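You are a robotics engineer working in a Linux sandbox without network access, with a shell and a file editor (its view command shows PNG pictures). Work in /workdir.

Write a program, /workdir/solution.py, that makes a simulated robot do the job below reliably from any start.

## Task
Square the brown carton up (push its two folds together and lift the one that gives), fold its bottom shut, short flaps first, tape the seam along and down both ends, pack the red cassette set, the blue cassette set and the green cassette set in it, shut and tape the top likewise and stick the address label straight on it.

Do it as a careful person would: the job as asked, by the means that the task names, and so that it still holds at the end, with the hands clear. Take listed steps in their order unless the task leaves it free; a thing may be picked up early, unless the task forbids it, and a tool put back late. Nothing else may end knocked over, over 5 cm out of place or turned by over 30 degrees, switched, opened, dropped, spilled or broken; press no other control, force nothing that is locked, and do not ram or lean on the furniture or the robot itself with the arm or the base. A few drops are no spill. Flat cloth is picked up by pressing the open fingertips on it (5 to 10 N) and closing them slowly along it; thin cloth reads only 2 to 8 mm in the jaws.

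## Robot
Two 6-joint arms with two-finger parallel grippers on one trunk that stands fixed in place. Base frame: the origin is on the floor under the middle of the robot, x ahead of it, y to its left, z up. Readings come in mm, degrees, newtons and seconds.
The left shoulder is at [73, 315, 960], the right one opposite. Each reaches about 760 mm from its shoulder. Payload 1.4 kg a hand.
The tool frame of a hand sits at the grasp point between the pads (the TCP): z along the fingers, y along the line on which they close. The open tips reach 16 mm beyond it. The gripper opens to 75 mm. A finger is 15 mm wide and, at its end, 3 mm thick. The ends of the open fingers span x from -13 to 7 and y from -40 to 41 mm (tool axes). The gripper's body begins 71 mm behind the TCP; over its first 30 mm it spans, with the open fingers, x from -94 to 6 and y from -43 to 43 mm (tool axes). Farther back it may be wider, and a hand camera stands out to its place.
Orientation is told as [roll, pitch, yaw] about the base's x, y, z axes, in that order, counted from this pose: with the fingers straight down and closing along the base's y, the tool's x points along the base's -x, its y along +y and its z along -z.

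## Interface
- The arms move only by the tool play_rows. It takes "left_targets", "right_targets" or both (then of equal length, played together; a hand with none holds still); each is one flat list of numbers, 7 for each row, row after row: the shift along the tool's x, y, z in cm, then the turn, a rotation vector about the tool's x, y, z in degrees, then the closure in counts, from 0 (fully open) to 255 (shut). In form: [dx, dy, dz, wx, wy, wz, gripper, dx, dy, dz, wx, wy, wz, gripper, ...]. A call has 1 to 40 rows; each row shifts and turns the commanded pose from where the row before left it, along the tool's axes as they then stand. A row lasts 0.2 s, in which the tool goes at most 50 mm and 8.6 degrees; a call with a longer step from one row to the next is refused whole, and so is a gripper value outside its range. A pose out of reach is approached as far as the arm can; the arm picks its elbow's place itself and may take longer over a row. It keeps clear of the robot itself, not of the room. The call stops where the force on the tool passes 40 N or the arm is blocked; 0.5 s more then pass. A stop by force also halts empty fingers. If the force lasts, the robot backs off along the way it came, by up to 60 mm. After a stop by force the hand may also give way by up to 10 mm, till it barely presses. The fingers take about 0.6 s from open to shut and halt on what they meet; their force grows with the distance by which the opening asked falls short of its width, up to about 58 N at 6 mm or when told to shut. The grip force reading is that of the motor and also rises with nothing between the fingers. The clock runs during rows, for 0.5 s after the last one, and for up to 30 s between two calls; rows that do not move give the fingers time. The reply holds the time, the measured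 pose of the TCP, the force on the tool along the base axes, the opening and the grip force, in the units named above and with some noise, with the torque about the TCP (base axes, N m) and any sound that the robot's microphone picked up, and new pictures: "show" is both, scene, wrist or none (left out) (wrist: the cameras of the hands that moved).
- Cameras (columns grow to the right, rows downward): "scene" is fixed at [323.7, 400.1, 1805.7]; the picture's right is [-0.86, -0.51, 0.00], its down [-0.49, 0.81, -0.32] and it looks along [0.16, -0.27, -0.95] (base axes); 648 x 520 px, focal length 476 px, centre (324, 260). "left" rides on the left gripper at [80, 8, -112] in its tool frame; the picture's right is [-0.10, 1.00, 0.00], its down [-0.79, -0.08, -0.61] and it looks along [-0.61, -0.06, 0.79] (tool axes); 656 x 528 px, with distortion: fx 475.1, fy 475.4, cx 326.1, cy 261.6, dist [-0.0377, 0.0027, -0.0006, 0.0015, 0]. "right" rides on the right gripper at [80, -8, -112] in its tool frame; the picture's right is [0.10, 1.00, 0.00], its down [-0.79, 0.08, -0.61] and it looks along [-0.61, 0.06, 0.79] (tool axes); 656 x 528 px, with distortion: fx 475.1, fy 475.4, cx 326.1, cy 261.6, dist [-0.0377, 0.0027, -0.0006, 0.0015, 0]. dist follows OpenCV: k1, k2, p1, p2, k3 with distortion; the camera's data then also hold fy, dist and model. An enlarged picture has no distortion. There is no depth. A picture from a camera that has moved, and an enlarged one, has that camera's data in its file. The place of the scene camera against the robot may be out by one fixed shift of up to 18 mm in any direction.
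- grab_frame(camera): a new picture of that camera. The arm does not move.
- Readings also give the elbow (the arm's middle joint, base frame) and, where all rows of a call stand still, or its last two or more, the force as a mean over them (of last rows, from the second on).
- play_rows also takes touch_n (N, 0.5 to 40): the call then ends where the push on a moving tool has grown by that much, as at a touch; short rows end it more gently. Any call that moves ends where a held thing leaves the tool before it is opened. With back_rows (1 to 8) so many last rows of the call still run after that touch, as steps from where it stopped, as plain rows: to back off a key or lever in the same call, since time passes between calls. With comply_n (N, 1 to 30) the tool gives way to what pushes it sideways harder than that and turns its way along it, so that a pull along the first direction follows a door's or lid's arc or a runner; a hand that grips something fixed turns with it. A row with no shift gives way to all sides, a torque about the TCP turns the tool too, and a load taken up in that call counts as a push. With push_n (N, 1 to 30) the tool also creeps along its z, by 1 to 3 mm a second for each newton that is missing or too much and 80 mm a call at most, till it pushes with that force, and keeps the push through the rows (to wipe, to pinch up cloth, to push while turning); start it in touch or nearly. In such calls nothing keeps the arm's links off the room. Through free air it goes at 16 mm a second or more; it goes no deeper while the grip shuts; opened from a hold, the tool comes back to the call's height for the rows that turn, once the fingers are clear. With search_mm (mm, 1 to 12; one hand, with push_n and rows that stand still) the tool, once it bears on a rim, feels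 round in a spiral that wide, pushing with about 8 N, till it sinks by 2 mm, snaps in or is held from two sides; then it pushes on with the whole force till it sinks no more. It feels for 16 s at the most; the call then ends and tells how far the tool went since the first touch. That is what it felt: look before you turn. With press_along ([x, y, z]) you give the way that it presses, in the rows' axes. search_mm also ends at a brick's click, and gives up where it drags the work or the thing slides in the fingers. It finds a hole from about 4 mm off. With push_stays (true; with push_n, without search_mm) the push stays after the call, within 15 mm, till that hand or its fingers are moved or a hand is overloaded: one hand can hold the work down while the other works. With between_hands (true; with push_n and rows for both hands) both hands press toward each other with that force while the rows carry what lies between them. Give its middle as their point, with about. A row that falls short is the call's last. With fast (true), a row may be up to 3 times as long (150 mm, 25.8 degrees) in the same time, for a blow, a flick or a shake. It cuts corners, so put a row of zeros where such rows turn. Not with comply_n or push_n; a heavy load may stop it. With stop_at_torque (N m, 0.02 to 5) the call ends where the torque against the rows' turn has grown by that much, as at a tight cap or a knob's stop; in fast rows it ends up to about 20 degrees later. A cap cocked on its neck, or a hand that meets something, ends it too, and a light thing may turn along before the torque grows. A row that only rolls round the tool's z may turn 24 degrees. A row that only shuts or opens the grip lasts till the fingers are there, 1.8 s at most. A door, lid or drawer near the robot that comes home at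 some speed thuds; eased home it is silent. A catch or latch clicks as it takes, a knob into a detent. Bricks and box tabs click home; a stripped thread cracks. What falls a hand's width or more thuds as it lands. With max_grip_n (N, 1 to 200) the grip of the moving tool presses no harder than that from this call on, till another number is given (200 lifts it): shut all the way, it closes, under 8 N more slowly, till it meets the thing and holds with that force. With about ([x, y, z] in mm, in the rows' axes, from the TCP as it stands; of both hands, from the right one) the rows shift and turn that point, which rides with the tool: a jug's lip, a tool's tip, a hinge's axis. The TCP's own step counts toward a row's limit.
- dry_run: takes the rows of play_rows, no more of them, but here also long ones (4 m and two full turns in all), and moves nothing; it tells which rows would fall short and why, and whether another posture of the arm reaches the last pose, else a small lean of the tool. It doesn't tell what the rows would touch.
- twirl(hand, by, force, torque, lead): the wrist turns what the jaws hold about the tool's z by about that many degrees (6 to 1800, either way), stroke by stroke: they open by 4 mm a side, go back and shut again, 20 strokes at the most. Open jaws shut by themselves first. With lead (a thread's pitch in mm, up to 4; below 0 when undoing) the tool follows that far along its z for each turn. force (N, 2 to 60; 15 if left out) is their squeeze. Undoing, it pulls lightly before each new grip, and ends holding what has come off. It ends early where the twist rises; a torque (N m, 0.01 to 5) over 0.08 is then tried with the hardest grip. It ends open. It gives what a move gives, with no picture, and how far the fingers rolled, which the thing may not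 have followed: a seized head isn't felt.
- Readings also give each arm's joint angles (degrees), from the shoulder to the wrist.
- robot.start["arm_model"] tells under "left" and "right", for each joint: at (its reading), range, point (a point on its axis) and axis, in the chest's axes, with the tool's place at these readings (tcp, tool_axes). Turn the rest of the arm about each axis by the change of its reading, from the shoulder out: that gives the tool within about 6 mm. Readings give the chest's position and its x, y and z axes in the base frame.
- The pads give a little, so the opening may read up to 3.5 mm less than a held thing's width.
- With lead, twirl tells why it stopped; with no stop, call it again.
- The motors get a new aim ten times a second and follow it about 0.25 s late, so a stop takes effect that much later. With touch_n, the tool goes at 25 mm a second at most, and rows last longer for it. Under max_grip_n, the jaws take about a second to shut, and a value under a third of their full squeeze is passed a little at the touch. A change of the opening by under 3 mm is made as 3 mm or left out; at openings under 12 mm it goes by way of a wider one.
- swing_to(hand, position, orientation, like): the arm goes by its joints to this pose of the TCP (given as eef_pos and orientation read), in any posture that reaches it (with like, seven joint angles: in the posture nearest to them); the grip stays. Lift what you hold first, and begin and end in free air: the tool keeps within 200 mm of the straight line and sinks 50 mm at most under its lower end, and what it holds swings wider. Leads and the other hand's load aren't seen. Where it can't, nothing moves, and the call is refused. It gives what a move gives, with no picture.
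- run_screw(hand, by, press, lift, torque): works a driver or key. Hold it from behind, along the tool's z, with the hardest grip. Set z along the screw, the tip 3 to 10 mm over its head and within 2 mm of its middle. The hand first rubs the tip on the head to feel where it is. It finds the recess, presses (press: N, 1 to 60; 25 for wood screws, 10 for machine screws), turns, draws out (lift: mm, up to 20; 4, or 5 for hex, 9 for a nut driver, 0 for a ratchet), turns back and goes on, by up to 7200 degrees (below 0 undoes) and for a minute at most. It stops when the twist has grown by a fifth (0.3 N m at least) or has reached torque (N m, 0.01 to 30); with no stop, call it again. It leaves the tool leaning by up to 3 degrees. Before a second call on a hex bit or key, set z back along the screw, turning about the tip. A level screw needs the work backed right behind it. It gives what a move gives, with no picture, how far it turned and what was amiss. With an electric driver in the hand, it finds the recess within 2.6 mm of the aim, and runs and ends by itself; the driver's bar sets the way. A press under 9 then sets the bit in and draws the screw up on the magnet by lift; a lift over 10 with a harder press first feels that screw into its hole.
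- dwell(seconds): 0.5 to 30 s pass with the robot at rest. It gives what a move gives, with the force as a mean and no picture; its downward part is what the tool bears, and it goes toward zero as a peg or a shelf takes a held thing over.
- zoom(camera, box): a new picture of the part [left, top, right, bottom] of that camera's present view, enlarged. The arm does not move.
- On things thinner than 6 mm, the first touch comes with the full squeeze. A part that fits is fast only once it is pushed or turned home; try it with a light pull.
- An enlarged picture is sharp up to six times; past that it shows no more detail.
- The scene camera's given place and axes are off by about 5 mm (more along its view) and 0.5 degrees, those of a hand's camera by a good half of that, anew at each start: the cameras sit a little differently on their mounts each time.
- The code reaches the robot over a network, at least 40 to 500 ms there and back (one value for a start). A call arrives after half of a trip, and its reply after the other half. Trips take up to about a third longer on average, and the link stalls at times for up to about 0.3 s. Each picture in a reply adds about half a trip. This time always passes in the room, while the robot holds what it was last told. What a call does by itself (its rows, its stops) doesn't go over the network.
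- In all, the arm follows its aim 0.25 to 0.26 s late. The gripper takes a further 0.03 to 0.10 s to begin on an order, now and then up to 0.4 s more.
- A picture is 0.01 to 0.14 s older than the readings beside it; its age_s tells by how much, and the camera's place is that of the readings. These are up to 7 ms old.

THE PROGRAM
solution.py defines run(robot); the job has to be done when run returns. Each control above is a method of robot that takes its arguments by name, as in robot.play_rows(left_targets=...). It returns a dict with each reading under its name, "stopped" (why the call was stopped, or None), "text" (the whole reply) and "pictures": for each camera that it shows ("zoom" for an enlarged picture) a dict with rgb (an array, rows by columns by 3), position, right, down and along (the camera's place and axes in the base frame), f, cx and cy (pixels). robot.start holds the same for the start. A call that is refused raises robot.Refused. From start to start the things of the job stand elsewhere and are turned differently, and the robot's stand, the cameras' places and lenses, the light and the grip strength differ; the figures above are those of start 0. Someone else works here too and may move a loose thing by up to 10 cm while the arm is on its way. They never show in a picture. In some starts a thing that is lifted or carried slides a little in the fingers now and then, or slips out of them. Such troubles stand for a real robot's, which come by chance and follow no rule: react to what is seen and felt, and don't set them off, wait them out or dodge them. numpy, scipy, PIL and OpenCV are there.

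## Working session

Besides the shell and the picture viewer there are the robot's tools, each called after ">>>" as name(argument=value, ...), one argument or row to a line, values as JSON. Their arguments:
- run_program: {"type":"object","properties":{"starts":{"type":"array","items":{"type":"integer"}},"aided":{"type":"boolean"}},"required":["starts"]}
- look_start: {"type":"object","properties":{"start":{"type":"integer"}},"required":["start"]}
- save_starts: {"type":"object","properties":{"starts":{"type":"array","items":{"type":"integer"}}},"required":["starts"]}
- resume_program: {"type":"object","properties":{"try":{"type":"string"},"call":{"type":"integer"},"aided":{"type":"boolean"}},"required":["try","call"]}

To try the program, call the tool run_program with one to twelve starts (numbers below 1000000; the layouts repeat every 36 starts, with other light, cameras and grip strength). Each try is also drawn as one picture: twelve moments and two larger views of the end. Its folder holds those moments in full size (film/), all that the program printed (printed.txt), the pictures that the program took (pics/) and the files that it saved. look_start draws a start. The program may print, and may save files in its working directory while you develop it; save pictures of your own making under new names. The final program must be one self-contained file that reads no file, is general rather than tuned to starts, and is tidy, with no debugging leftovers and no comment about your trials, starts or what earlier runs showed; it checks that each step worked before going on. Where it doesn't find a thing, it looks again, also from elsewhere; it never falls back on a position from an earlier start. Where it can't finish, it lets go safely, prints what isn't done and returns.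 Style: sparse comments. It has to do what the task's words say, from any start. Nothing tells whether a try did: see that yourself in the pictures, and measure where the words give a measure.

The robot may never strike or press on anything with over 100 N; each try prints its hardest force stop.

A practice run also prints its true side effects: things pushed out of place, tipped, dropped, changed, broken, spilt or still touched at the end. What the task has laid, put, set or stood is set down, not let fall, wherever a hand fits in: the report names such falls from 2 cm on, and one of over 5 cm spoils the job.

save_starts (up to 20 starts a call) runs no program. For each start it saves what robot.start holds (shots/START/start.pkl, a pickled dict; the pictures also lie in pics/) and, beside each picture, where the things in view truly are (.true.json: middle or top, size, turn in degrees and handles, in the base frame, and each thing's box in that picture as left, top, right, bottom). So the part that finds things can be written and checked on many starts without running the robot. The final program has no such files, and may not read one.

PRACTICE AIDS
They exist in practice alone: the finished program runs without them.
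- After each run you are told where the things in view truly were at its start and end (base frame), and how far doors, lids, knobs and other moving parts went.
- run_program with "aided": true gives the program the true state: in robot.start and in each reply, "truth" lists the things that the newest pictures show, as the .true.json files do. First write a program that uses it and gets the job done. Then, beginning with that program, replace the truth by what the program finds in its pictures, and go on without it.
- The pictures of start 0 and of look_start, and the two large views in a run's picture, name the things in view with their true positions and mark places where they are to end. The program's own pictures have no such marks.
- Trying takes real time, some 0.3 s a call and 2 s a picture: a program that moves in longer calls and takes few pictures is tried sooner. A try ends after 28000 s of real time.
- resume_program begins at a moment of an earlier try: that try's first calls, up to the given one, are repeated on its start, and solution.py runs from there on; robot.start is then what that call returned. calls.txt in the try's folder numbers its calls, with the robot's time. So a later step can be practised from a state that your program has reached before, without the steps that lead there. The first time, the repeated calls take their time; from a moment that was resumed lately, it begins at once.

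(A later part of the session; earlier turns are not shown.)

>>> run_program(
  starts=[156,157,158,159,160,161,162,163,164,165,166,167],
  aided=true,
)

```text
start 156: the program ran to its end; ended at 1356 s after 716 calls; force stops 0; side effects: none; picture: runs/095_start156/film.png
truly, at the start (base frame, mm): brown carton middle [365.0, -26.0, 742.0], turned -50.0 degrees; cassette set middle [515.0, 198.0, 776.0], turned 36.0 degrees; brown carton inside top [333.0, -53.0, 813.0], turned -50.0 degrees; cassette set middle [485.0, 329.0, 776.0], turned 64.0 degrees; cassette set middle [365.0, 204.0, 776.0], turned 5.0 degrees; address label middle [290.0, -374.0, 815.0], turned -99.0 degrees; brown carton left bottom flap middle [284.0, -54.0, 748.0], turned to 0.0 degrees (shut 90.0, open 0.0); brown carton front bottom flap middle [301.0, -80.0, 742.0], turned to 0.0 degrees (shut 90.0, open 0.0); brown carton back bottom flap middle [391.0, -187.0, 751.0], turned to 0.0 degrees (shut 90.0, open 0.0); brown carton left wall middle [346.0, -3.0, 748.0], turned to 2.0 degrees (shut 90.0, open 0.0); brown carton back wall middle [455.0, -133.0, 751.0], turned to 178.0 degrees (shut 90.0, open 0.0); brown carton left top flap middle [407.0, 48.0, 748.0], turned to 0.0 degrees (shut 90.0, open 0.0); brown carton front top flap middle [429.0, 28.0, 742.0], turned to 0.0 degrees (shut 90.0, open 0.0); brown carton back top flap middle [519.0, -79.0, 751.0], turned to 0.0 degrees (shut 90.0, open 0.0); label feeder middle [315.0, -378.0, 777.0], turned -99.0 degrees; red tape gun middle [528.0, -398.0, 769.0], turned -85.0 degrees
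truly, at the end (base frame, mm): brown carton middle [445.0, -101.0, 790.0], turned 140.0 degrees; address label middle [478.0, -68.0, 840.0], turned -131.0 degrees; brown carton right top flap middle [441.0, -4.0, 834.0], turned to 89.9 degrees (shut 90.0, open 0.0); brown carton back top flap middle [514.0, -19.0, 838.0], turned to 90.2 degrees (shut 90.0, open 0.0); brown carton front top flap middle [468.0, -74.0, 838.0], turned to 90.2 degrees (shut 90.0, open 0.0); brown carton right wall middle [414.0, 20.0, 790.0], turned to 89.7 degrees (shut 90.0, open 0.0); brown carton left top flap middle [541.0, -89.0, 834.0], turned to 89.9 degrees (shut 90.0, open 0.0); brown carton back wall middle [537.0, 8.0, 790.0], turned to 90.3 degrees (shut 90.0, open 0.0); label feeder middle [315.0, -378.0, 777.0], turned -99.0 degrees; brown carton left wall middle [569.0, -112.0, 790.0], turned to 89.7 degrees (shut 90.0, open 0.0); red tape gun middle [526.0, -398.0, 769.0], turned -85.0 degrees
truly, parts that move: brown carton left bottom flap turns from 90 (shut) to 0 (open) degrees: 0 at the start, -1.3 to 99.7 on the way, 89.7 at the end; brown carton front bottom flap turns from 90 (shut) to 0 (open) degrees: 0 at the start, -0.9 to 90.3 on the way, 90 at the end; brown carton back bottom flap turns from 90 (shut) to 0 (open) degrees: 0 at the start, -14.9 to 90.3 on the way, 90 at the end; brown carton left wall turns from 90 (shut) to 0 (open) degrees: 2 at the start, 2 to 117.5 on the way, 89.7 at the end; brown carton back wall turns from 90 (shut) to 0 (open) degrees: 178 at the start, 62.5 to 178 on the way, 90.3 at the end; brown carton left top flap turns from 90 (shut) to 0 (open) degrees: 0 at the start, -1 to 96.9 on the way, 89.9 at the end; brown carton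 front top flap turns from 90 (shut) to 0 (open) degrees: 0 at the start, -0.6 to 90.3 on the way, 90.2 at the end; brown carton back top flap turns from 90 (shut) to 0 (open) degrees: 0 at the start, -0.2 to 90.3 on the way, 90.2 at the end

start 157: the program ran to its end; ended at 1366 s after 700 calls; force stops 0; side effects: none; picture: runs/095_start157/film.png
truly, at the start (base frame, mm): brown carton middle [487.0, 71.0, 742.0], turned -88.0 degrees; cassette set middle [334.0, 405.0, 776.0], turned -81.0 degrees; brown carton inside top [444.0, 70.0, 813.0], turned -88.0 degrees; cassette set middle [346.0, 212.0, 776.0], turned 174.0 degrees; cassette set middle [508.0, 344.0, 776.0], turned -116.0 degrees; address label middle [305.0, -424.0, 815.0], turned -71.0 degrees; brown carton back bottom flap middle [408.0, -72.0, 751.0], turned to 0.0 degrees (shut 90.0, open 0.0); brown carton left bottom flap middle [406.0, 98.0, 748.0], turned to 0.0 degrees (shut 90.0, open 0.0); brown carton front bottom flap middle [403.0, 68.0, 742.0], turned to 0.0 degrees (shut 90.0, open 0.0); brown carton left wall middle [485.0, 102.0, 748.0], turned to 2.0 degrees (shut 90.0, open 0.0); brown carton back wall middle [492.0, -68.0, 751.0], turned to 178.0 degrees (shut 90.0, open 0.0); brown carton left top flap middle [565.0, 105.0, 748.0], turned to 0.0 degrees (shut 90.0, open 0.0); brown carton front top flap middle [570.0, 75.0, 742.0], turned to 0.0 degrees (shut 90.0, open 0.0); brown carton back top flap middle [576.0, -65.0, 751.0], turned to 0.0 degrees (shut 90.0, open 0.0); label feeder middle [330.0, -416.0, 777.0], turned -71.0 degrees
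truly, at the end (base frame, mm): brown carton middle [484.0, -71.0, 790.0], turned -174.0 degrees; address label middle [480.0, -26.0, 840.0], turned -84.0 degrees; brown carton back top flap middle [471.0, 37.0, 838.0], turned to 90.0 degrees (shut 90.0, open 0.0); brown carton right top flap middle [410.0, -5.0, 834.0], turned to 89.8 degrees (shut 90.0, open 0.0); brown carton front top flap middle [480.0, -35.0, 838.0], turned to 90.1 degrees (shut 90.0, open 0.0); brown carton left top flap middle [541.0, 7.0, 834.0], turned to 89.8 degrees (shut 90.0, open 0.0); brown carton back wall middle [467.0, 72.0, 790.0], turned to 91.1 degrees (shut 90.0, open 0.0); brown carton right wall middle [374.0, -9.0, 790.0], turned to 88.9 degrees (shut 90.0, open 0.0); label feeder middle [330.0, -416.0, 777.0], turned -71.0 degrees; brown carton left wall middle [577.0, 11.0, 790.0], turned to 88.9 degrees (shut 90.0, open 0.0); red tape gun middle [544.0, -447.0, 769.0], turned -101.0 degrees; leaflet middle [754.0, -14.0, 873.0], turned -98.0 degrees
truly, parts that move: brown carton back bottom flap turns from 90 (shut) to 0 (open) degrees: 0 at the start, -14.4 to 90.1 on the way, 90 at the end; brown carton left bottom flap turns from 90 (shut) to 0 (open) degrees: 0 at the start, -0.3 to 100.4 on the way, 89.7 at the end; brown carton front bottom flap turns from 90 (shut) to 0 (open) degrees: 0 at the start, -1.4 to 90.4 on the way, 90 at the end; brown carton left wall turns from 90 (shut) to 0 (open) degrees: 2 at the start, 2 to 119.2 on the way, 88.9 at the end; brown carton back wall turns from 90 (shut) to 0 (open) degrees: 178 at the start, 60.8 to 178 on the way, 91.1 at the end; brown carton left top flap turns from 90 (shut) to 0 (open) degrees: 0 at the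 start, -1.5 to 96.9 on the way, 89.8 at the end; brown carton front top flap turns from 90 (shut) to 0 (open) degrees: 0 at the start, -1.4 to 90.3 on the way, 90.1 at the end; brown carton back top flap turns from 90 (shut) to 0 (open) degrees: 0 at the start, -0.8 to 90.1 on the way, 90 at the end

start 158: the program ran to its end; ended at 1161 s after 577 calls; force stops 0; side effects: none; picture: runs/095_start158/film.png
truly, at the start (base frame, mm): brown carton middle [506.0, 40.0, 742.0], turned -93.0 degrees; cassette set middle [473.0, 209.0, 776.0], turned 176.0 degrees; brown carton inside top [464.0, 42.0, 813.0], turned -93.0 degrees; cassette set middle [449.0, 292.0, 776.0], turned 26.0 degrees; cassette set middle [668.0, 323.0, 776.0], turned 89.0 degrees; address label middle [460.0, -263.0, 815.0], turned -101.0 degrees; brown carton back bottom flap middle [415.0, -95.0, 751.0], turned to 0.0 degrees (shut 90.0, open 0.0); brown carton right bottom flap middle [417.0, -125.0, 744.0], turned to -0.0 degrees (shut 90.0, open 0.0); brown carton front bottom flap middle [422.0, 45.0, 742.0], turned to 0.0 degrees (shut 90.0, open 0.0); brown carton left bottom flap middle [428.0, 74.0, 748.0], turned to 0.0 degrees (shut 90.0, open 0.0); brown carton back wall middle [498.0, -100.0, 751.0], turned to 178.0 degrees (shut 90.0, open 0.0); brown carton left wall middle [508.0, 70.0, 748.0], turned to 2.0 degrees (shut 90.0, open 0.0); label feeder middle [486.0, -268.0, 777.0], turned -101.0 degrees; brown carton back top flap middle [582.0, -104.0, 751.0], turned to 0.0 degrees (shut 90.0, open 0.0); brown carton front top flap middle [590.0, 36.0, 742.0], turned to 0.0 degrees (shut 90.0, open 0.0); brown carton left top flap middle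 [587.0, 66.0, 748.0], turned to 0.0 degrees (shut 90.0, open 0.0)
truly, at the end (base frame, mm): brown carton middle [437.0, 145.0, 791.0], turned 1.0 degrees; cassette set middle [488.0, 74.0, 784.0], turned 92.0 degrees; cassette set middle [438.0, 75.0, 780.0], turned -88.0 degrees; cassette set middle [668.0, 323.0, 776.0], turned 89.0 degrees; address label middle [460.0, -263.0, 815.0], turned -101.0 degrees; label feeder middle [486.0, -268.0, 777.0], turned -101.0 degrees; brown carton front top flap middle [437.0, 143.0, 875.0], turned to 0.6 degrees (shut 90.0, open 0.0)
truly, parts that move: brown carton back bottom flap turns from 90 (shut) to 0 (open) degrees: 0 at the start, -14.3 to 90.3 on the way, 90 at the end; brown carton right bottom flap turns from 90 (shut) to 0 (open) degrees: -0 at the start, -0.1 to 99.5 on the way, 89.7 at the end; brown carton front bottom flap turns from 90 (shut) to 0 (open) degrees: 0 at the start, -0.9 to 89.4 on the way, 89.4 at the end; brown carton left bottom flap turns from 90 (shut) to 0 (open) degrees: 0 at the start, 0 to 98 on the way, 89.7 at the end; brown carton back wall turns from 90 (shut) to 0 (open) degrees: 178 at the start, 60.6 to 178 on the way, 90.6 at the end; brown carton left wall turns from 90 (shut) to 0 (open) degrees: 2 at the start, 2 to 119.4 on the way, 89.4 at the end; brown carton back top flap turns from 90 (shut) to 0 (open) degrees: 0 at the start, 0 to 3.3 on the way, 0.9 at the end; brown carton front top flap turns from 90 (shut) to 0 (open) degrees: 0 at the start, -0.9 to 4.2 on the way, 0.6 at the end

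start 159: the program ran to its end; ended at 1631 s after 797 calls; force stops 0; side effects: none; picture: runs/095_start159/film.png
truly, at the start (base frame, mm): brown carton middle [415.0, 150.0, 742.0], turned -90.0 degrees; cassette set middle [420.0, 315.0, 776.0], turned 2.0 degrees; brown carton inside top [373.0, 150.0, 813.0], turned -90.0 degrees; cassette set middle [340.0, 389.0, 776.0], turned -14.0 degrees; cassette set middle [378.0, 522.0, 776.0], turned 9.0 degrees; address label middle [355.0, -230.0, 815.0], turned -90.0 degrees; brown carton back bottom flap middle [331.0, 10.0, 751.0], turned to 0.0 degrees (shut 90.0, open 0.0); brown carton front bottom flap middle [331.0, 150.0, 742.0], turned to 0.0 degrees (shut 90.0, open 0.0); brown carton back wall middle [415.0, 10.0, 751.0], turned to 178.0 degrees (shut 90.0, open 0.0); brown carton left bottom flap middle [335.0, 180.0, 748.0], turned to 0.0 degrees (shut 90.0, open 0.0); brown carton left wall middle [415.0, 180.0, 748.0], turned to 2.0 degrees (shut 90.0, open 0.0); brown carton back top flap middle [499.0, 10.0, 751.0], turned to 0.0 degrees (shut 90.0, open 0.0); brown carton front top flap middle [499.0, 150.0, 742.0], turned to 0.0 degrees (shut 90.0, open 0.0); label feeder middle [381.0, -230.0, 777.0], turned -90.0 degrees; brown carton left top flap middle [495.0, 180.0, 748.0], turned to 0.0 degrees (shut 90.0, open 0.0)
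truly, at the end (base frame, mm): brown carton middle [509.0, 115.0, 790.0], turned -28.0 degrees; address label middle [466.0, 27.0, 840.0], turned -118.0 degrees; brown carton left top flap middle [418.0, 82.0, 834.0], turned to 89.9 degrees (shut 90.0, open 0.0); brown carton back top flap middle [460.0, 18.0, 838.0], turned to 90.2 degrees (shut 90.0, open 0.0); brown carton front top flap middle [492.0, 83.0, 838.0], turned to 90.2 degrees (shut 90.0, open 0.0); brown carton left wall middle [386.0, 99.0, 790.0], turned to 88.9 degrees (shut 90.0, open 0.0); brown carton right top flap middle [534.0, 19.0, 834.0], turned to 89.9 degrees (shut 90.0, open 0.0); brown carton back wall middle [443.0, -13.0, 790.0], turned to 91.1 degrees (shut 90.0, open 0.0); brown carton right wall middle [566.0, 3.0, 790.0], turned to 88.9 degrees (shut 90.0, open 0.0); label feeder middle [381.0, -230.0, 777.0], turned -90.0 degrees
truly, parts that move: brown carton back bottom flap turns from 90 (shut) to 0 (open) degrees: 0 at the start, -33.7 to 90.4 on the way, 90 at the end; brown carton front bottom flap turns from 90 (shut) to 0 (open) degrees: 0 at the start, -0.8 to 90 on the way, 90 at the end; brown carton back wall turns from 90 (shut) to 0 (open) degrees: 178 at the start, 58.7 to 178 on the way, 91.1 at the end; brown carton left bottom flap turns from 90 (shut) to 0 (open) degrees: 0 at the start, 0 to 100.1 on the way, 89.7 at the end; brown carton left wall turns from 90 (shut) to 0 (open) degrees: 2 at the start, 2 to 121.3 on the way, 88.9 at the end; brown carton back top flap turns from 90 (shut) to 0 (open) degrees: 0 at the start, -0.9 to 90.4 on the way, 90.2 at the end; brown carton front top flap turns from 90 (shut) to 0 (open) degrees: 0 at the start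, -1.9 to 90.3 on the way, 90.2 at the end; brown carton left top flap turns from 90 (shut) to 0 (open) degrees: 0 at the start, -2.6 to 101.1 on the way, 89.9 at the end

start 160: the program ran to its end; ended at 1465 s after 776 calls; force stops 0; side effects: none; picture: runs/095_start160/film.png
truly, at the start (base frame, mm): brown carton middle [400.0, 91.0, 742.0], turned -59.0 degrees; cassette set middle [430.0, 268.0, 776.0], turned 174.0 degrees; brown carton inside top [364.0, 69.0, 813.0], turned -59.0 degrees; cassette set middle [462.0, 382.0, 776.0], turned -8.0 degrees; cassette set middle [597.0, 387.0, 776.0], turned 89.0 degrees; address label middle [385.0, -329.0, 815.0], turned -61.0 degrees; brown carton front bottom flap middle [328.0, 47.0, 742.0], turned to 0.0 degrees (shut 90.0, open 0.0); brown carton left bottom flap middle [316.0, 75.0, 748.0], turned to 0.0 degrees (shut 90.0, open 0.0); brown carton back bottom flap middle [400.0, -73.0, 751.0], turned to 0.0 degrees (shut 90.0, open 0.0); brown carton left top flap middle [453.0, 158.0, 748.0], turned to 0.0 degrees (shut 90.0, open 0.0); brown carton left wall middle [384.0, 116.0, 748.0], turned to 2.0 degrees (shut 90.0, open 0.0); brown carton back wall middle [472.0, -29.0, 751.0], turned to 178.0 degrees (shut 90.0, open 0.0); brown carton front top flap middle [471.0, 134.0, 742.0], turned to 0.0 degrees (shut 90.0, open 0.0); brown carton back top flap middle [544.0, 14.0, 751.0], turned to 0.0 degrees (shut 90.0, open 0.0); label feeder middle [408.0, -316.0, 777.0], turned -61.0 degrees
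truly, at the end (base frame, mm): brown carton middle [482.0, 59.0, 790.0], turned -5.0 degrees; address label middle [476.0, -44.0, 840.0], turned -95.0 degrees; brown carton left top flap middle [412.0, -7.0, 834.0], turned to 89.8 degrees (shut 90.0, open 0.0); brown carton front top flap middle [480.0, 24.0, 838.0], turned to 90.1 degrees (shut 90.0, open 0.0); brown carton back top flap middle [476.0, -49.0, 838.0], turned to 90.1 degrees (shut 90.0, open 0.0); brown carton right top flap middle [544.0, -18.0, 834.0], turned to 89.8 degrees (shut 90.0, open 0.0); brown carton left wall middle [376.0, -5.0, 790.0], turned to 88.9 degrees (shut 90.0, open 0.0); brown carton back wall middle [474.0, -84.0, 790.0], turned to 91.1 degrees (shut 90.0, open 0.0); brown carton right wall middle [579.0, -21.0, 790.0], turned to 88.9 degrees (shut 90.0, open 0.0); label feeder middle [408.0, -316.0, 777.0], turned -61.0 degrees; brown carton front bottom flap middle [480.0, 24.0, 742.0], turned to 90.0 degrees (shut 90.0, open 0.0)
truly, parts that move: brown carton front bottom flap turns from 90 (shut) to 0 (open) degrees: 0 at the start, 0 to 90.3 on the way, 90 at the end; brown carton left bottom flap turns from 90 (shut) to 0 (open) degrees: 0 at the start, 0 to 98.3 on the way, 89.7 at the end; brown carton back bottom flap turns from 90 (shut) to 0 (open) degrees: 0 at the start, -14.2 to 90.3 on the way, 90 at the end; brown carton left top flap turns from 90 (shut) to 0 (open) degrees: 0 at the start, -1.1 to 100.9 on the way, 89.8 at the end; brown carton left wall turns from 90 (shut) to 0 (open) degrees: 2 at the start, 2 to 119.5 on the way, 88.9 at the end; brown carton back wall turns from 90 (shut) to 0 (open) degrees: 178 at the start, 60.5 to 178 on the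 way, 91.1 at the end; brown carton front top flap turns from 90 (shut) to 0 (open) degrees: 0 at the start, -1 to 90.3 on the way, 90.1 at the end; brown carton back top flap turns from 90 (shut) to 0 (open) degrees: 0 at the start, -1.2 to 90.3 on the way, 90.1 at the end

start 161: the program ran to its end; ended at 1392 s after 700 calls; force stops 0; side effects: none; picture: runs/095_start161/film.png
truly, at the start (base frame, mm): brown carton middle [452.0, 169.0, 742.0], turned -89.0 degrees; cassette set middle [557.0, 363.0, 776.0], turned 79.0 degrees; brown carton inside top [409.0, 169.0, 813.0], turned -89.0 degrees; cassette set middle [423.0, 397.0, 776.0], turned -167.0 degrees; cassette set middle [551.0, 512.0, 776.0], turned 145.0 degrees; address label middle [455.0, -230.0, 815.0], turned -90.0 degrees; brown carton back bottom flap middle [369.0, 29.0, 751.0], turned to 0.0 degrees (shut 90.0, open 0.0); brown carton back wall middle [453.0, 30.0, 751.0], turned to 178.0 degrees (shut 90.0, open 0.0); brown carton front bottom flap middle [368.0, 169.0, 742.0], turned to 0.0 degrees (shut 90.0, open 0.0); brown carton left bottom flap middle [371.0, 199.0, 748.0], turned to 0.0 degrees (shut 90.0, open 0.0); brown carton back top flap middle [537.0, 30.0, 751.0], turned to 0.0 degrees (shut 90.0, open 0.0); label feeder middle [481.0, -230.0, 777.0], turned -90.0 degrees; brown carton left wall middle [451.0, 200.0, 748.0], turned to 2.0 degrees (shut 90.0, open 0.0); brown carton front top flap middle [535.0, 170.0, 742.0], turned to 0.0 degrees (shut 90.0, open 0.0); brown carton left top flap middle [531.0, 200.0, 748.0], turned to 0.0 degrees (shut 90.0, open 0.0)
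truly, at the end (base frame, mm): brown carton middle [535.0, 98.0, 790.0], turned -33.0 degrees; address label middle [488.0, 16.0, 840.0], turned -122.0 degrees; brown carton left top flap middle [442.0, 73.0, 834.0], turned to 89.9 degrees (shut 90.0, open 0.0); brown carton front top flap middle [516.0, 68.0, 838.0], turned to 90.2 degrees (shut 90.0, open 0.0); brown carton back top flap middle [478.0, 6.0, 838.0], turned to 90.2 degrees (shut 90.0, open 0.0); brown carton left wall middle [411.0, 92.0, 790.0], turned to 89.5 degrees (shut 90.0, open 0.0); brown carton right top flap middle [553.0, 1.0, 834.0], turned to 89.9 degrees (shut 90.0, open 0.0); brown carton back wall middle [459.0, -24.0, 790.0], turned to 90.5 degrees (shut 90.0, open 0.0); brown carton right wall middle [583.0, -18.0, 790.0], turned to 89.5 degrees (shut 90.0, open 0.0); label feeder middle [481.0, -230.0, 777.0], turned -90.0 degrees
truly, parts that move: brown carton back bottom flap turns from 90 (shut) to 0 (open) degrees: 0 at the start, -14.3 to 90.3 on the way, 90 at the end; brown carton back wall turns from 90 (shut) to 0 (open) degrees: 178 at the start, 59.4 to 178 on the way, 90.5 at the end; brown carton front bottom flap turns from 90 (shut) to 0 (open) degrees: 0 at the start, -2.9 to 90.3 on the way, 90 at the end; brown carton left bottom flap turns from 90 (shut) to 0 (open) degrees: 0 at the start, 0 to 99.2 on the way, 89.7 at the end; brown carton back top flap turns from 90 (shut) to 0 (open) degrees: 0 at the start, -0.8 to 90.3 on the way, 90.2 at the end; brown carton left wall turns from 90 (shut) to 0 (open) degrees: 2 at the start, 2 to 120.6 on the way, 89.5 at the end; brown carton front top flap turns from 90 (shut) to 0 (open) degrees: 0 at the start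, -1.5 to 90.3 on the way, 90.2 at the end; brown carton left top flap turns from 90 (shut) to 0 (open) degrees: 0 at the start, -0.1 to 100 on the way, 89.9 at the end

start 162: the program ran to its end; ended at 1228 s after 698 calls; force stops 0; side effects: none; picture: runs/095_start162/film.png
truly, at the start (base frame, mm): brown carton middle [468.0, -88.0, 742.0], turned -84.0 degrees; cassette set middle [522.0, 87.0, 776.0], turned 174.0 degrees; brown carton inside top [426.0, -92.0, 813.0], turned -84.0 degrees; cassette set middle [561.0, 179.0, 776.0], turned -25.0 degrees; cassette set middle [573.0, 341.0, 776.0], turned -50.0 degrees; address label middle [422.0, -420.0, 815.0], turned -75.0 degrees; brown carton front bottom flap middle [384.0, -96.0, 742.0], turned to 0.0 degrees (shut 90.0, open 0.0); brown carton left bottom flap middle [385.0, -66.0, 748.0], turned to 0.0 degrees (shut 90.0, open 0.0); brown carton back bottom flap middle [398.0, -235.0, 751.0], turned to 0.0 degrees (shut 90.0, open 0.0); brown carton left wall middle [465.0, -58.0, 748.0], turned to 2.0 degrees (shut 90.0, open 0.0); brown carton back wall middle [482.0, -227.0, 751.0], turned to 178.0 degrees (shut 90.0, open 0.0); brown carton left top flap middle [544.0, -50.0, 748.0], turned to 0.0 degrees (shut 90.0, open 0.0); brown carton front top flap middle [551.0, -80.0, 742.0], turned to 0.0 degrees (shut 90.0, open 0.0); brown carton back top flap middle [565.0, -219.0, 751.0], turned to 0.0 degrees (shut 90.0, open 0.0); label feeder middle [447.0, -413.0, 777.0], turned -75.0 degrees
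truly, at the end (base frame, mm): brown carton middle [466.0, -100.0, 790.0], turned 174.0 degrees; address label middle [472.0, -54.0, 840.0], turned -96.0 degrees; brown carton right top flap middle [407.0, -22.0, 834.0], turned to 89.9 degrees (shut 90.0, open 0.0); brown carton back top flap middle [476.0, 8.0, 838.0], turned to 90.2 degrees (shut 90.0, open 0.0); brown carton front top flap middle [469.0, -64.0, 838.0], turned to 90.2 degrees (shut 90.0, open 0.0); brown carton left top flap middle [538.0, -35.0, 834.0], turned to 89.9 degrees (shut 90.0, open 0.0); brown carton right wall middle [371.0, -18.0, 790.0], turned to 89.7 degrees (shut 90.0, open 0.0); brown carton back wall middle [479.0, 43.0, 790.0], turned to 90.3 degrees (shut 90.0, open 0.0); brown carton right bottom flap middle [407.0, -22.0, 745.0], turned to 89.7 degrees (shut 90.0, open 0.0); brown carton left wall middle [574.0, -38.0, 790.0], turned to 89.7 degrees (shut 90.0, open 0.0); label feeder middle [447.0, -413.0, 777.0], turned -75.0 degrees
truly, parts that move: brown carton front bottom flap turns from 90 (shut) to 0 (open) degrees: 0 at the start, 0 to 90.3 on the way, 90 at the end; brown carton left bottom flap turns from 90 (shut) to 0 (open) degrees: 0 at the start, -0.4 to 99.2 on the way, 89.7 at the end; brown carton back bottom flap turns from 90 (shut) to 0 (open) degrees: 0 at the start, -16.1 to 90.2 on the way, 90 at the end; brown carton left wall turns from 90 (shut) to 0 (open) degrees: 2 at the start, 2 to 120.6 on the way, 89.7 at the end; brown carton back wall turns from 90 (shut) to 0 (open) degrees: 178 at the start, 59.4 to 178 on the way, 90.3 at the end; brown carton left top flap turns from 90 (shut) to 0 (open) degrees: 0 at the start, 0 to 99.3 on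 the way, 89.9 at the end; brown carton front top flap turns from 90 (shut) to 0 (open) degrees: 0 at the start, -0.7 to 90.3 on the way, 90.2 at the end; brown carton back top flap turns from 90 (shut) to 0 (open) degrees: 0 at the start, -0.1 to 90.3 on the way, 90.2 at the end

start 163: the program ran to its end; ended at 1320 s after 722 calls; force stops 0; side effects: none; picture: runs/095_start163/film.png
truly, at the start (base frame, mm): brown carton middle [430.0, 36.0, 742.0], turned -121.0 degrees; cassette set middle [380.0, 225.0, 776.0], turned -14.0 degrees; brown carton inside top [394.0, 58.0, 813.0], turned -121.0 degrees; cassette set middle [346.0, 319.0, 776.0], turned 178.0 degrees; cassette set middle [474.0, 342.0, 776.0], turned -128.0 degrees; address label middle [370.0, -348.0, 815.0], turned -95.0 degrees; brown carton back bottom flap middle [285.0, -40.0, 751.0], turned to 0.0 degrees (shut 90.0, open 0.0); brown carton back wall middle [357.0, -83.0, 751.0], turned to 178.0 degrees (shut 90.0, open 0.0); brown carton left bottom flap middle [377.0, 103.0, 748.0], turned to 0.0 degrees (shut 90.0, open 0.0); brown carton front bottom flap middle [358.0, 80.0, 742.0], turned to 0.0 degrees (shut 90.0, open 0.0); brown carton back top flap middle [429.0, -127.0, 751.0], turned to 0.0 degrees (shut 90.0, open 0.0); brown carton left wall middle [446.0, 62.0, 748.0], turned to 2.0 degrees (shut 90.0, open 0.0); brown carton front top flap middle [501.0, -8.0, 742.0], turned to 0.0 degrees (shut 90.0, open 0.0); brown carton left top flap middle [514.0, 20.0, 748.0], turned to 0.0 degrees (shut 90.0, open 0.0); label feeder middle [396.0, -350.0, 777.0], turned -95.0 degrees; leaflet middle [716.0, 64.0, 873.0], turned -71.0 degrees
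truly, at the end (base frame, mm): brown carton middle [440.0, -80.0, 790.0], turned 138.0 degrees; address label middle [472.0, -45.0, 840.0], turned -132.0 degrees; brown carton right top flap middle [438.0, 19.0, 834.0], turned to 89.8 degrees (shut 90.0, open 0.0); brown carton front top flap middle [464.0, -53.0, 838.0], turned to 90.1 degrees (shut 90.0, open 0.0); brown carton back top flap middle [510.0, 3.0, 838.0], turned to 90.0 degrees (shut 90.0, open 0.0); brown carton right wall middle [411.0, 43.0, 790.0], turned to 88.6 degrees (shut 90.0, open 0.0); brown carton left top flap middle [536.0, -70.0, 834.0], turned to 89.8 degrees (shut 90.0, open 0.0); brown carton back wall middle [534.0, 29.0, 790.0], turned to 91.4 degrees (shut 90.0, open 0.0); brown carton left wall middle [563.0, -93.0, 790.0], turned to 88.6 degrees (shut 90.0, open 0.0); label feeder middle [396.0, -351.0, 777.0], turned -95.0 degrees; leaflet middle [716.0, 64.0, 873.0], turned -71.0 degrees; red tape gun middle [542.0, -350.0, 769.0], turned -90.0 degrees
truly, parts that move: brown carton back bottom flap turns from 90 (shut) to 0 (open) degrees: 0 at the start, -14.8 to 90.3 on the way, 90 at the end; brown carton back wall turns from 90 (shut) to 0 (open) degrees: 178 at the start, 60.6 to 178 on the way, 91.4 at the end; brown carton left bottom flap turns from 90 (shut) to 0 (open) degrees: 0 at the start, 0 to 100.8 on the way, 89.7 at the end; brown carton front bottom flap turns from 90 (shut) to 0 (open) degrees: 0 at the start, -1.9 to 90.4 on the way, 90 at the end; brown carton back top flap turns from 90 (shut) to 0 (open) degrees: 0 at the start, -1.6 to 90 on the way, 90 at the end; brown carton left wall turns from 90 (shut) to 0 (open) degrees: 2 at the start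, 2 to 119.4 on the way, 88.6 at the end; brown carton front top flap turns from 90 (shut) to 0 (open) degrees: 0 at the start, -1.1 to 90.4 on the way, 90.1 at the end; brown carton left top flap turns from 90 (shut) to 0 (open) degrees: 0 at the start, 0 to 98 on the way, 89.8 at the end

start 164: the program ran to its end; ended at 1481 s after 776 calls; force stops 0; side effects: none; picture: runs/095_start164/film.png
truly, at the start (base frame, mm): brown carton middle [442.0, 92.0, 742.0], turned -95.0 degrees; cassette set middle [628.0, 250.0, 776.0], turned -145.0 degrees; brown carton inside top [400.0, 95.0, 813.0], turned -95.0 degrees; cassette set middle [464.0, 300.0, 776.0], turned 72.0 degrees; cassette set middle [499.0, 453.0, 776.0], turned 58.0 degrees; address label middle [389.0, -288.0, 815.0], turned -98.0 degrees; brown carton back bottom flap middle [347.0, -41.0, 751.0], turned to 0.0 degrees (shut 90.0, open 0.0); brown carton left bottom flap middle [365.0, 128.0, 748.0], turned to 0.0 degrees (shut 90.0, open 0.0); brown carton front bottom flap middle [359.0, 99.0, 742.0], turned to 0.0 degrees (shut 90.0, open 0.0); brown carton back wall middle [431.0, -47.0, 751.0], turned to 178.0 degrees (shut 90.0, open 0.0); brown carton left wall middle [445.0, 122.0, 748.0], turned to 2.0 degrees (shut 90.0, open 0.0); brown carton left top flap middle [524.0, 116.0, 748.0], turned to 0.0 degrees (shut 90.0, open 0.0); brown carton back top flap middle [515.0, -54.0, 751.0], turned to 0.0 degrees (shut 90.0, open 0.0); brown carton front top flap middle [526.0, 85.0, 742.0], turned to 0.0 degrees (shut 90.0, open 0.0); label feeder middle [415.0, -291.0, 777.0], turned -98.0 degrees
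truly, at the end (base frame, mm): brown carton middle [438.0, -82.0, 790.0], turned 139.0 degrees; address label middle [470.0, -46.0, 840.0], turned -130.0 degrees; brown carton right top flap middle [434.0, 19.0, 834.0], turned to 89.9 degrees (shut 90.0, open 0.0); brown carton back top flap middle [504.0, 3.0, 838.0], turned to 90.2 degrees (shut 90.0, open 0.0); brown carton front top flap middle [461.0, -55.0, 838.0], turned to 90.3 degrees (shut 90.0, open 0.0); brown carton right wall middle [406.0, 41.0, 790.0], turned to 87.7 degrees (shut 90.0, open 0.0); brown carton left top flap middle [532.0, -70.0, 834.0], turned to 89.9 degrees (shut 90.0, open 0.0); brown carton back wall middle [528.0, 30.0, 790.0], turned to 92.3 degrees (shut 90.0, open 0.0); brown carton left wall middle [560.0, -92.0, 790.0], turned to 87.7 degrees (shut 90.0, open 0.0); label feeder middle [415.0, -291.0, 777.0], turned -98.0 degrees
truly, parts that move: brown carton back bottom flap turns from 90 (shut) to 0 (open) degrees: 0 at the start, -12.9 to 90.3 on the way, 90 at the end; brown carton left bottom flap turns from 90 (shut) to 0 (open) degrees: 0 at the start, 0 to 102.4 on the way, 89.7 at the end; brown carton front bottom flap turns from 90 (shut) to 0 (open) degrees: 0 at the start, -1.7 to 90.3 on the way, 90 at the end; brown carton back wall turns from 90 (shut) to 0 (open) degrees: 178 at the start, 61 to 178 on the way, 92.3 at the end; brown carton left wall turns from 90 (shut) to 0 (open) degrees: 2 at the start, 2 to 119 on the way, 87.7 at the end; brown carton left top flap turns from 90 (shut) to 0 (open) degrees: 0 at the start, 0 to 96.6 on the way, 89.9 at the end; brown carton back top flap turns from 90 (shut) to 0 (open) degrees: 0 at the start, -1.7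 to 90.3 on the way, 90.2 at the end; brown carton front top flap turns from 90 (shut) to 0 (open) degrees: 0 at the start, -0.5 to 90.4 on the way, 90.3 at the end

start 165: the program ran to its end; ended at 877 s after 497 calls; force stops 0; side effects: none; picture: runs/095_start165/film.png
truly, at the start (base frame, mm): brown carton middle [444.0, 7.0, 742.0], turned -114.0 degrees; cassette set middle [482.0, 385.0, 776.0], turned 165.0 degrees; brown carton inside top [406.0, 24.0, 813.0], turned -114.0 degrees; cassette set middle [401.0, 276.0, 776.0], turned -82.0 degrees; cassette set middle [508.0, 199.0, 776.0], turned -7.0 degrees; address label middle [378.0, -369.0, 815.0], turned -91.0 degrees; label feeder middle [404.0, -370.0, 777.0], turned -91.0 degrees; brown carton right wall middle [374.0, -148.0, 744.0], turned to 2.0 degrees (shut 90.0, open 0.0); brown carton right top flap middle [446.0, -181.0, 744.0], turned to -0.0 degrees (shut 90.0, open 0.0); brown carton right bottom flap middle [301.0, -115.0, 744.0], turned to -0.0 degrees (shut 90.0, open 0.0); brown carton back wall middle [386.0, -121.0, 751.0], turned to 178.0 degrees (shut 90.0, open 0.0); brown carton back top flap middle [462.0, -156.0, 751.0], turned to 0.0 degrees (shut 90.0, open 0.0); brown carton back bottom flap middle [310.0, -86.0, 751.0], turned to 0.0 degrees (shut 90.0, open 0.0); red tape gun middle [631.0, -342.0, 769.0], turned -79.0 degrees
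truly, at the end (base frame, mm): brown carton middle [431.0, -108.0, 859.0], turned -40.0 degrees; cassette set middle [311.0, 357.0, 776.0], turned 90.0 degrees; brown carton inside top [477.0, -53.0, 901.0], turned -40.0 degrees; cassette set middle [455.0, 395.0, 776.0], turned -150.0 degrees; cassette set middle [530.0, 437.0, 776.0], turned -60.0 degrees; address label middle [378.0, -369.0, 815.0], turned -91.0 degrees; label feeder middle [404.0, -370.0, 777.0], turned -91.0 degrees
truly, parts that move: brown carton right wall turns from 90 (shut) to 0 (open) degrees: 2 at the start, 2 to 116.6 on the way, 87.7 at the end; brown carton right top flap turns from 90 (shut) to 0 (open) degrees: -0 at the start, -0.1 to 0.6 on the way, 0.6 at the end; brown carton right bottom flap turns from 90 (shut) to 0 (open) degrees: -0 at the start, -0 to 96.4 on the way, 90 at the end; brown carton back wall turns from 90 (shut) to 0 (open) degrees: 178 at the start, 63.4 to 178 on the way, 92.3 at the end; brown carton back top flap turns from 90 (shut) to 0 (open) degrees: 0 at the start, 0 to 2.8 on the way, 0.5 at the end; brown carton back bottom flap turns from 90 (shut) to 0 (open) degrees: 0 at the start, -14.3 to 90.3 on the way, 90.3 at the end; brown carton left top flap turns from 90 (shut) to 0 (open) degrees: 0 at the start, 0 to 0 on the way, 0 at the end; brown carton front top flap turns from 90 (shut) to 0 (open) degrees: 0 at the start, 0 to 4 on the way, 1.5 at the end

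start 166: the program ran to its end; ended at 968 s after 544 calls; force stops 0; side effects: none; picture: runs/095_start166/film.png
truly, at the start (base frame, mm): brown carton middle [415.0, 50.0, 742.0], turned -90.0 degrees; cassette set middle [366.0, 229.0, 776.0], turned 177.0 degrees; brown carton inside top [373.0, 50.0, 813.0], turned -90.0 degrees; cassette set middle [506.0, 328.0, 776.0], turned 38.0 degrees; cassette set middle [396.0, 439.0, 776.0], turned 82.0 degrees; address label middle [355.0, -330.0, 815.0], turned -90.0 degrees; brown carton back bottom flap middle [331.0, -90.0, 751.0], turned to 0.0 degrees (shut 90.0, open 0.0); brown carton right bottom flap middle [335.0, -120.0, 744.0], turned to -0.0 degrees (shut 90.0, open 0.0); brown carton front bottom flap middle [331.0, 50.0, 742.0], turned to 0.0 degrees (shut 90.0, open 0.0); brown carton left bottom flap middle [335.0, 80.0, 748.0], turned to 0.0 degrees (shut 90.0, open 0.0); brown carton back wall middle [415.0, -90.0, 751.0], turned to 178.0 degrees (shut 90.0, open 0.0); brown carton right wall middle [415.0, -120.0, 744.0], turned to 2.0 degrees (shut 90.0, open 0.0); brown carton left wall middle [415.0, 80.0, 748.0], turned to 2.0 degrees (shut 90.0, open 0.0); brown carton back top flap middle [499.0, -90.0, 751.0], turned to 0.0 degrees (shut 90.0, open 0.0); brown carton right top flap middle [495.0, -120.0, 744.0], turned to -0.0 degrees (shut 90.0, open 0.0); brown carton front top flap middle [499.0, 50.0, 742.0], turned to 0.0 degrees (shut 90.0, open 0.0)
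truly, at the end (base frame, mm): brown carton middle [438.0, -34.0, 790.0], turned -180.0 degrees; cassette set middle [488.0, 40.0, 783.0], turned -89.0 degrees; cassette set middle [405.0, 137.0, 796.0], turned -168.0 degrees; cassette set middle [396.0, 439.0, 776.0], turned 82.0 degrees; address label middle [355.0, -330.0, 815.0], turned -90.0 degrees; label feeder middle [381.0, -330.0, 777.0], turned -90.0 degrees; red tape gun middle [544.0, -367.0, 769.0], turned -89.0 degrees
truly, parts that move: brown carton back bottom flap turns from 90 (shut) to 0 (open) degrees: 0 at the start, -13.6 to 90.2 on the way, 90.1 at the end; brown carton right bottom flap turns from 90 (shut) to 0 (open) degrees: -0 at the start, -0.1 to 93.7 on the way, 89.8 at the end; brown carton front bottom flap turns from 90 (shut) to 0 (open) degrees: 0 at the start, -1.5 to 90.4 on the way, 90.1 at the end; brown carton left bottom flap turns from 90 (shut) to 0 (open) degrees: 0 at the start, -1.5 to 100.7 on the way, 89.8 at the end; brown carton back wall turns from 90 (shut) to 0 (open) degrees: 178 at the start, 59.8 to 178 on the way, 91.5 at the end; brown carton right wall turns from 90 (shut) to 0 (open) degrees: 2 at the start, 2 to 120.2 on the way, 88.5 at the end; brown carton left wall turns from 90 (shut) to 0 (open) degrees: 2 at the start, 2 to 120.2 on the way, 88.5 at the end; brown carton back top flap turns from 90 (shut) to 0 (open) degrees: 0 at the start, -0.6 to 2.2 on the way, 1.2 at the end

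start 167: the program ran to its end; ended at 1418 s after 688 calls; force stops 0; side effects: none; picture: runs/095_start167/film.png
truly, at the start (base frame, mm): brown carton middle [453.0, 59.0, 742.0], turned -101.0 degrees; cassette set middle [423.0, 223.0, 776.0], turned 14.0 degrees; brown carton inside top [411.0, 67.0, 813.0], turned -101.0 degrees; cassette set middle [599.0, 237.0, 776.0], turned 95.0 degrees; cassette set middle [470.0, 366.0, 776.0], turned -107.0 degrees; address label middle [398.0, -306.0, 815.0], turned -90.0 degrees; brown carton back bottom flap middle [344.0, -62.0, 751.0], turned to 0.0 degrees (shut 90.0, open 0.0); brown carton back wall middle [426.0, -78.0, 751.0], turned to 178.0 degrees (shut 90.0, open 0.0); brown carton front bottom flap middle [370.0, 75.0, 742.0], turned to 0.0 degrees (shut 90.0, open 0.0); brown carton left bottom flap middle [380.0, 104.0, 748.0], turned to 0.0 degrees (shut 90.0, open 0.0); brown carton back top flap middle [508.0, -94.0, 751.0], turned to 0.0 degrees (shut 90.0, open 0.0); brown carton left wall middle [458.0, 89.0, 748.0], turned to 2.0 degrees (shut 90.0, open 0.0); label feeder middle [424.0, -307.0, 777.0], turned -90.0 degrees; brown carton front top flap middle [535.0, 43.0, 742.0], turned to 0.0 degrees (shut 90.0, open 0.0); brown carton left top flap middle [537.0, 74.0, 748.0], turned to 0.0 degrees (shut 90.0, open 0.0)
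truly, at the end (base frame, mm): brown carton middle [426.0, -98.0, 790.0], turned 136.0 degrees; address label middle [456.0, -67.0, 840.0], turned -135.0 degrees; brown carton right top flap middle [426.0, 2.0, 834.0], turned to 89.8 degrees (shut 90.0, open 0.0); brown carton front top flap middle [450.0, -72.0, 838.0], turned to 90.2 degrees (shut 90.0, open 0.0); brown carton back top flap middle [496.0, -17.0, 838.0], turned to 90.1 degrees (shut 90.0, open 0.0); brown carton right wall middle [400.0, 26.0, 790.0], turned to 87.8 degrees (shut 90.0, open 0.0); brown carton left top flap middle [520.0, -91.0, 834.0], turned to 89.8 degrees (shut 90.0, open 0.0); brown carton back wall middle [521.0, 9.0, 790.0], turned to 92.2 degrees (shut 90.0, open 0.0); brown carton left wall middle [547.0, -115.0, 790.0], turned to 87.8 degrees (shut 90.0, open 0.0); label feeder middle [424.0, -307.0, 777.0], turned -90.0 degrees
truly, parts that move: brown carton back bottom flap turns from 90 (shut) to 0 (open) degrees: 0 at the start, -16.4 to 90.3 on the way, 90 at the end; brown carton back wall turns from 90 (shut) to 0 (open) degrees: 178 at the start, 60.3 to 178 on the way, 92.2 at the end; brown carton front bottom flap turns from 90 (shut) to 0 (open) degrees: 0 at the start, -1.1 to 90.4 on the way, 90 at the end; brown carton left bottom flap turns from 90 (shut) to 0 (open) degrees: 0 at the start, 0 to 99.8 on the way, 89.7 at the end; brown carton back top flap turns from 90 (shut) to 0 (open) degrees: 0 at the start, -1 to 90.2 on the way, 90.1 at the end; brown carton left wall turns from 90 (shut) to 0 (open) degrees: 2 at the start, 2 to 119.7 on the way, 87.8 at the end; brown carton front top flap turns from 90 (shut) to 0 (open) degrees: 0 at the start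, -0.6 to 90.4 on the way, 90.2 at the end; brown carton left top flap turns from 90 (shut) to 0 (open) degrees: 0 at the start, -0.9 to 96 on the way, 89.8 at the end
```

```bash
cd /workdir; for d in runs/095_*; do echo $d; grep -E 'TROUBLE|Error|GAVE|STOP|DONE|tidy' $d/log.txt | grep -v 'out of reach' | cut -c1-150; done; for s in 158 165 166; do echo "== $s"; grep -v 'lift ' runs/095_start$s/log.txt | tail -32 | cut -c1-200; done
```

```text
runs/095_start156
DONE
runs/095_start157
DONE
runs/095_start158
STOP 1008.9 stopped in row 8 (left hand): the held thing left the tool; the commanded pose is now the measured one
TROUBLE Trouble('there is no room for the cassette sets') pack clear_away
TROUBLE Trouble('there is no room for the cassette sets') pack clear_away
TROUBLE Trouble('there is no room for the cassette sets') pack clear_away
GAVE UP there is no room for the cassette sets
runs/095_start159
STOP 231.8 stopped in row 7 (left hand): the held thing left the tool; the commanded pose is now the measured one
STOP 1480.5 stopped in row 19 (right hand): the held thing left the tool; the commanded pose is now the measured one
TROUBLE Slipped('a thing keeps slipping out of the fingers') stick_label peel_label play
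DONE
runs/095_start160
DONE
runs/095_start161
DONE
runs/095_start162
DONE
runs/095_start163
STOP 599.1 stopped in row 8 (right hand): the held thing left the tool; the commanded pose is now the measured one
DONE
runs/095_start164
STOP 242.2 stopped in row 6 (left hand): the held thing left the tool; the commanded pose is now the measured one
STOP 1038.8 stopped in row 4 (left hand): the held thing left the tool; the commanded pose is now the measured one
STOP 1069.7 stopped in row 15 (left hand): the held thing left the tool; the commanded pose is now the measured one
DONE
runs/095_start165
STOP 710.2 stopped in row 25 (right hand): the held thing left the tool; the commanded pose is now the measured one
TROUBLE Trouble('the tape gun is not to be seen') tape lose_gun search
TROUBLE Trouble('the tape gun is not to be seen') tape take_gun search
TROUBLE Trouble('the tape gun is not to be seen') tape take_gun search
GAVE UP the tape gun is not to be seen
runs/095_start166
STOP 861.3 stopped in row 14 (left hand): the held thing left the tool; the commanded pose is now the measured one
TROUBLE Trouble('the blue cassette set is not to be seen') pack move_cassette lose_cassette seek_cassette search
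runs/095_start167
DONE
== 158
pick green 1 [-22.   67.    8.8] [ 0.  0. 26.] [ 0.42  0.   -0.91] -1.1 [574.5 320. ]
clear green (green) 862 862 862
pick green 1 [-22.   67.    8.8] [ 0.  0. 26.] [ 0.42  0.   -0.91] -1.1 [574.5 320. ]
clear green (green) 862 862 862
pick green 1 [-22.   67.    8.8] [ 0.  0. 26.] [ 0.42  0.   -0.91] -1.1 [574.5 320. ]
clear green (green) 862 862 862
pick green 1 [-22.   67.    8.8] [ 0.  0. 26.] [ 0.42  0.   -0.91] -1.1 [574.5 320. ]
clear green (green) 862 862 862
pick green 1 [-22.   67.    8.8] [ 0.  0. 26.] [ 0.42  0.   -0.91] -1.1 [574.5 320. ]
clear green (green) 862 862 862
pick green 1 [-22.   67.    8.8] [ 0.  0. 26.] [ 0.42  0.   -0.91] -1.1 [574.5 320. ]
TROUBLE Trouble('there is no room for the cassette sets') pack clear_away
  seen [433.6  64.8 789.2] 1.0 89.4 [-0.8  2.7  1.6 -0.6] | W 89.4 Bb:90 Fb:89 Lb:90 Lt:1 ([438.5  73.  790.5]) ((1.0 91))
pick green 0 [-22.   67.    8.8] [18.  0. 26.] [ 0.  0. -1.] -8.1 [382.6  63.9]
clear green (green) 862 862 862
pick green 1 [-22.   67.    8.8] [ 0.  0. 26.] [ 0.42  0.   -0.91] -1.1 [574.5 320. ]
clear green (green) 862 862 862
pick green 1 [-22.   67.    8.8] [ 0.  0. 26.] [ 0.42  0.   -0.91] -1.1 [574.5 320. ]
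clear green (green) 862 862 862
pick green 1 [-22.   67.    8.8] [ 0.  0. 26.] [ 0.42  0.   -0.91] -1.1 [574.5 320. ]
clear green (green) 862 862 862
pick green 1 [-22.   67.    8.8] [ 0.  0. 26.] [ 0.42  0.   -0.91] -1.1 [574.5 320. ]
clear green (green) 862 862 862
pick green 1 [-22.   67.    8.8] [ 0.  0. 26.] [ 0.42  0.   -0.91] -1.1 [574.5 320. ]
clear green (green) 862 862 862
pick green 1 [-22.   67.    8.8] [ 0.  0. 26.] [ 0.42  0.   -0.91] -1.1 [574.5 320. ]
clear green (green) 862 862 862
pick green 1 [-22.   67.    8.8] [ 0.  0. 26.] [ 0.42  0.   -0.91] -1.1 [574.5 320. ]
clear green (green) 862 862 862
pick green 1 [-22.   67.    8.8] [ 0.  0. 26.] [ 0.42  0.   -0.91] -1.1 [574.5 320. ]
TROUBLE Trouble('there is no room for the cassette sets') pack clear_away
GAVE UP there is no room for the cassette sets
== 165
  #385 pressed (l (6 17 -29) (1 1 15) 0.0) (r (-17 -4 -30) (2 0 3) 21.8)
   call 386 heard: rip, rip, rip, rip
  #386 (-70 12 38 -1.5 -6) roller (-75 11 7) F [ 0. -1.  2.] [-0.  0. 15.] 21.8
      slip [ 3.4 -8.5  8.7] miss [ 1.3 -2.8 -3.9] (rip rip rip rip)
   call 387 heard: rip
  #387 (-95.7 12 35 -1.5 -6) roller (-113 9 -8) F [-0. -1. -4.] [-2. -0. 15.] 21.8
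      slip [ 3.4 -8.5  4.8] miss [13.8 -0.  14.9] (rip)
  #388 (-128 -17 32 0 0) roller (-124 8 -22) F [-1. -0. -3.] [-0.  1. 14.] 21.8
      slip [-5.6 -8.5  4.8] miss [ 1.5  0.2 -0.2] ()
   call 389 heard: rip
  #389 (-116 -17 32 5 0) roller (-105 1 -20) F [-4.  1. -4.] [-1. -1. 15.] 21.8
      slip [-5.6 -8.5  4.8] miss [-5.2  7.2 -1.9] (rip)
  #390 (-116 -17 32 5 0) roller (-104 4 -21) F [-5.  1. -4.] [-1.  0. 14.] 21.8
      slip [-10.7  -8.5   4.8] miss [-1.   4.1 -0.8] ()
   call 391 heard: rip
  #391 (-116 -46 32 5 -1.3) roller (-105 4 -50) F [-5.  0. -3.] [-1.  1. 15.] 21.8
      slip [-10.7  -8.5   4.8] miss [-0.4  4.6 -0.4] (rip)
  #392 (-140 -25 50 0 0) roller (-130 11 -28) F [ 1. -0. -6.] [-1. -1. 14.] 21.8
      slip [-10.7  -8.5   4.8] miss [ 0.7 -2.3 -2. ] ()
   call 393 heard: snap
strip True
   call 397 heard: thud
STOP 710.2 stopped in row 25 (right hand): the held thing left the tool; the commanded pose is now the measured one
holds? 0.0
TROUBLE Trouble('the tape gun is not to be seen') tape lose_gun search
  seen [479.  -51.9 859. ] -40.1 88.0 [90. 90. 90. 90.] | W 87.7 Bb:90 Fb:90 Lb:90 Rb:90 Ft:2 ([479.  -54.5 859. ]) ((-40.0 90))
gun [ 629.5 -340.9  -78.1] None
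TROUBLE Trouble('the tape gun is not to be seen') tape take_gun search
  seen [479.5 -52.3 859. ] -40.2 87.8 [94.6 99.9 91.7 87. ] | W 87.7 Bb:90 Fb:90 Lb:90 Rb:90 Ft:2 ([479.  -54.5 859. ]) ((-40.0 90))
gun [ 629.5 -340.9  -78.1] None
TROUBLE Trouble('the tape gun is not to be seen') tape take_gun search
GAVE UP the tape gun is not to be seen
== 166
  #436 squeezed (l (-2 -3 3) (0 4 -3) 48.6) (r (-1 1 -2) (0 -4 0) 0.0)
span 145.0 145.7
  #437 half (l (1 -2 3) (-2 2 0) 48.6) (r (-4 2 -3) (-1 -3 1) 0.0)
span 145.0 145.0
  #438 carried (l (2 -2 -1) (0 4 1) 48.6) (r (-2 2 -7) (-1 -4 3) 0.0)
  seen [429.6  38.5 789.2] 1.1 91.4 [ 0.4 -0.   2.   1.1] | W 88.5 Bb:90 Fb:90 Rb:90 Ft:1 ([435.  38. 790.]) ((-179.0 90))
== checkpoint 9 call 446 t 796.9 cpu 104.2
>> 10 pack it
pick red 0 [ 0. 56.  0.] [18.  0. 26.] [-0.24  0.   -0.97] 2.5 [480.6  39.5]
moved? [0.33 0.25 0.45 0.17] 93.4 1210
put [-0.03  0.48 -0.98] 36.2 15.5
  seen [431.7  40.  789.2] 0.2 91.5 [-0.9 -0.1  1.4  0.8] | W 88.5 Bb:90 Fb:90 Rb:90 Ft:1 Lt:-1 ([436.  40. 790.]) ((-180.0 90))
packed red 4384.2 (((489.0 40.0 783.0) -90.0 0) ((505.0 459.0 776.0) 29.0 0) ((396.0 439.0 776.0) 82.0 0))
pick blue 1 [ 0. 56.  0.] [-28.   0.  26.] [ 0.24  0.   -0.97] 6.6 [431.7  40. ]
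   call 484 heard: thud
STOP 861.3 stopped in row 14 (left hand): the held thing left the tool; the commanded pose is now the measured one
holds? 0.0
resync left [-1.2 -0.3  0.1 -0.4 -1.1 -1.6]
TROUBLE Trouble('the blue cassette set is not to be seen') pack move_cassette lose_cassette seek_cassette search
  seen [430.9  39.3 789.2] 0.8 91.1 [-1.4  0.   2.6  0.4] | W 88.5 Bb:90 Fb:90 Rb:90 Bt:1 Ft:1 Lt:-1 ([436.  38. 790.]) ((-180.0 90))
glance [ 549.7 -356.3  -87.8] [ 538.3 -368.5  -92.4]
pick blue 1 [-22.   67.    8.8] [-28.   0.  26.] [ 0.42  0.   -0.91] -4.0 [430.9  39.3]
clear blue (blue) 1535 883 883
pick blue 0 [-11.   61.    4.4] [-25.   0.  26.] [ 0.77  0.   -0.64] 8.0 [419.5 200. ]
right blue -21.8 -inf [-0.31 -0.95  0.  ] None
drag blue left [462.5  95.8 777. ] [91.9 77.1  0. ] -3.2
TROUBLE Trouble('the toppled blue cassette set is out of reach') pack clear_away move_cassette pick_cassette right_cassette drag_cassette
  seen [431.3  38.5 789.2] 1.1 91.1 [-0.7  0.   1.6 -0.2] | W 88.5 Bb:90 Fb:90 Rb:90 Bt:1 Ft:1 Lt:-1 ([436.  38. 790.]) ((-180.0 90))
right blue -21.8 -inf [-0.31 -0.95  0.  ] None
drag blue left [462.5  95.8 777. ] [91.9 77.1  0. ] -3.2
TROUBLE Trouble('the toppled blue cassette set is out of reach') pack move_cassette pick_cassette right_cassette drag_cassette
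GAVE UP the toppled blue cassette set is out of reach
```

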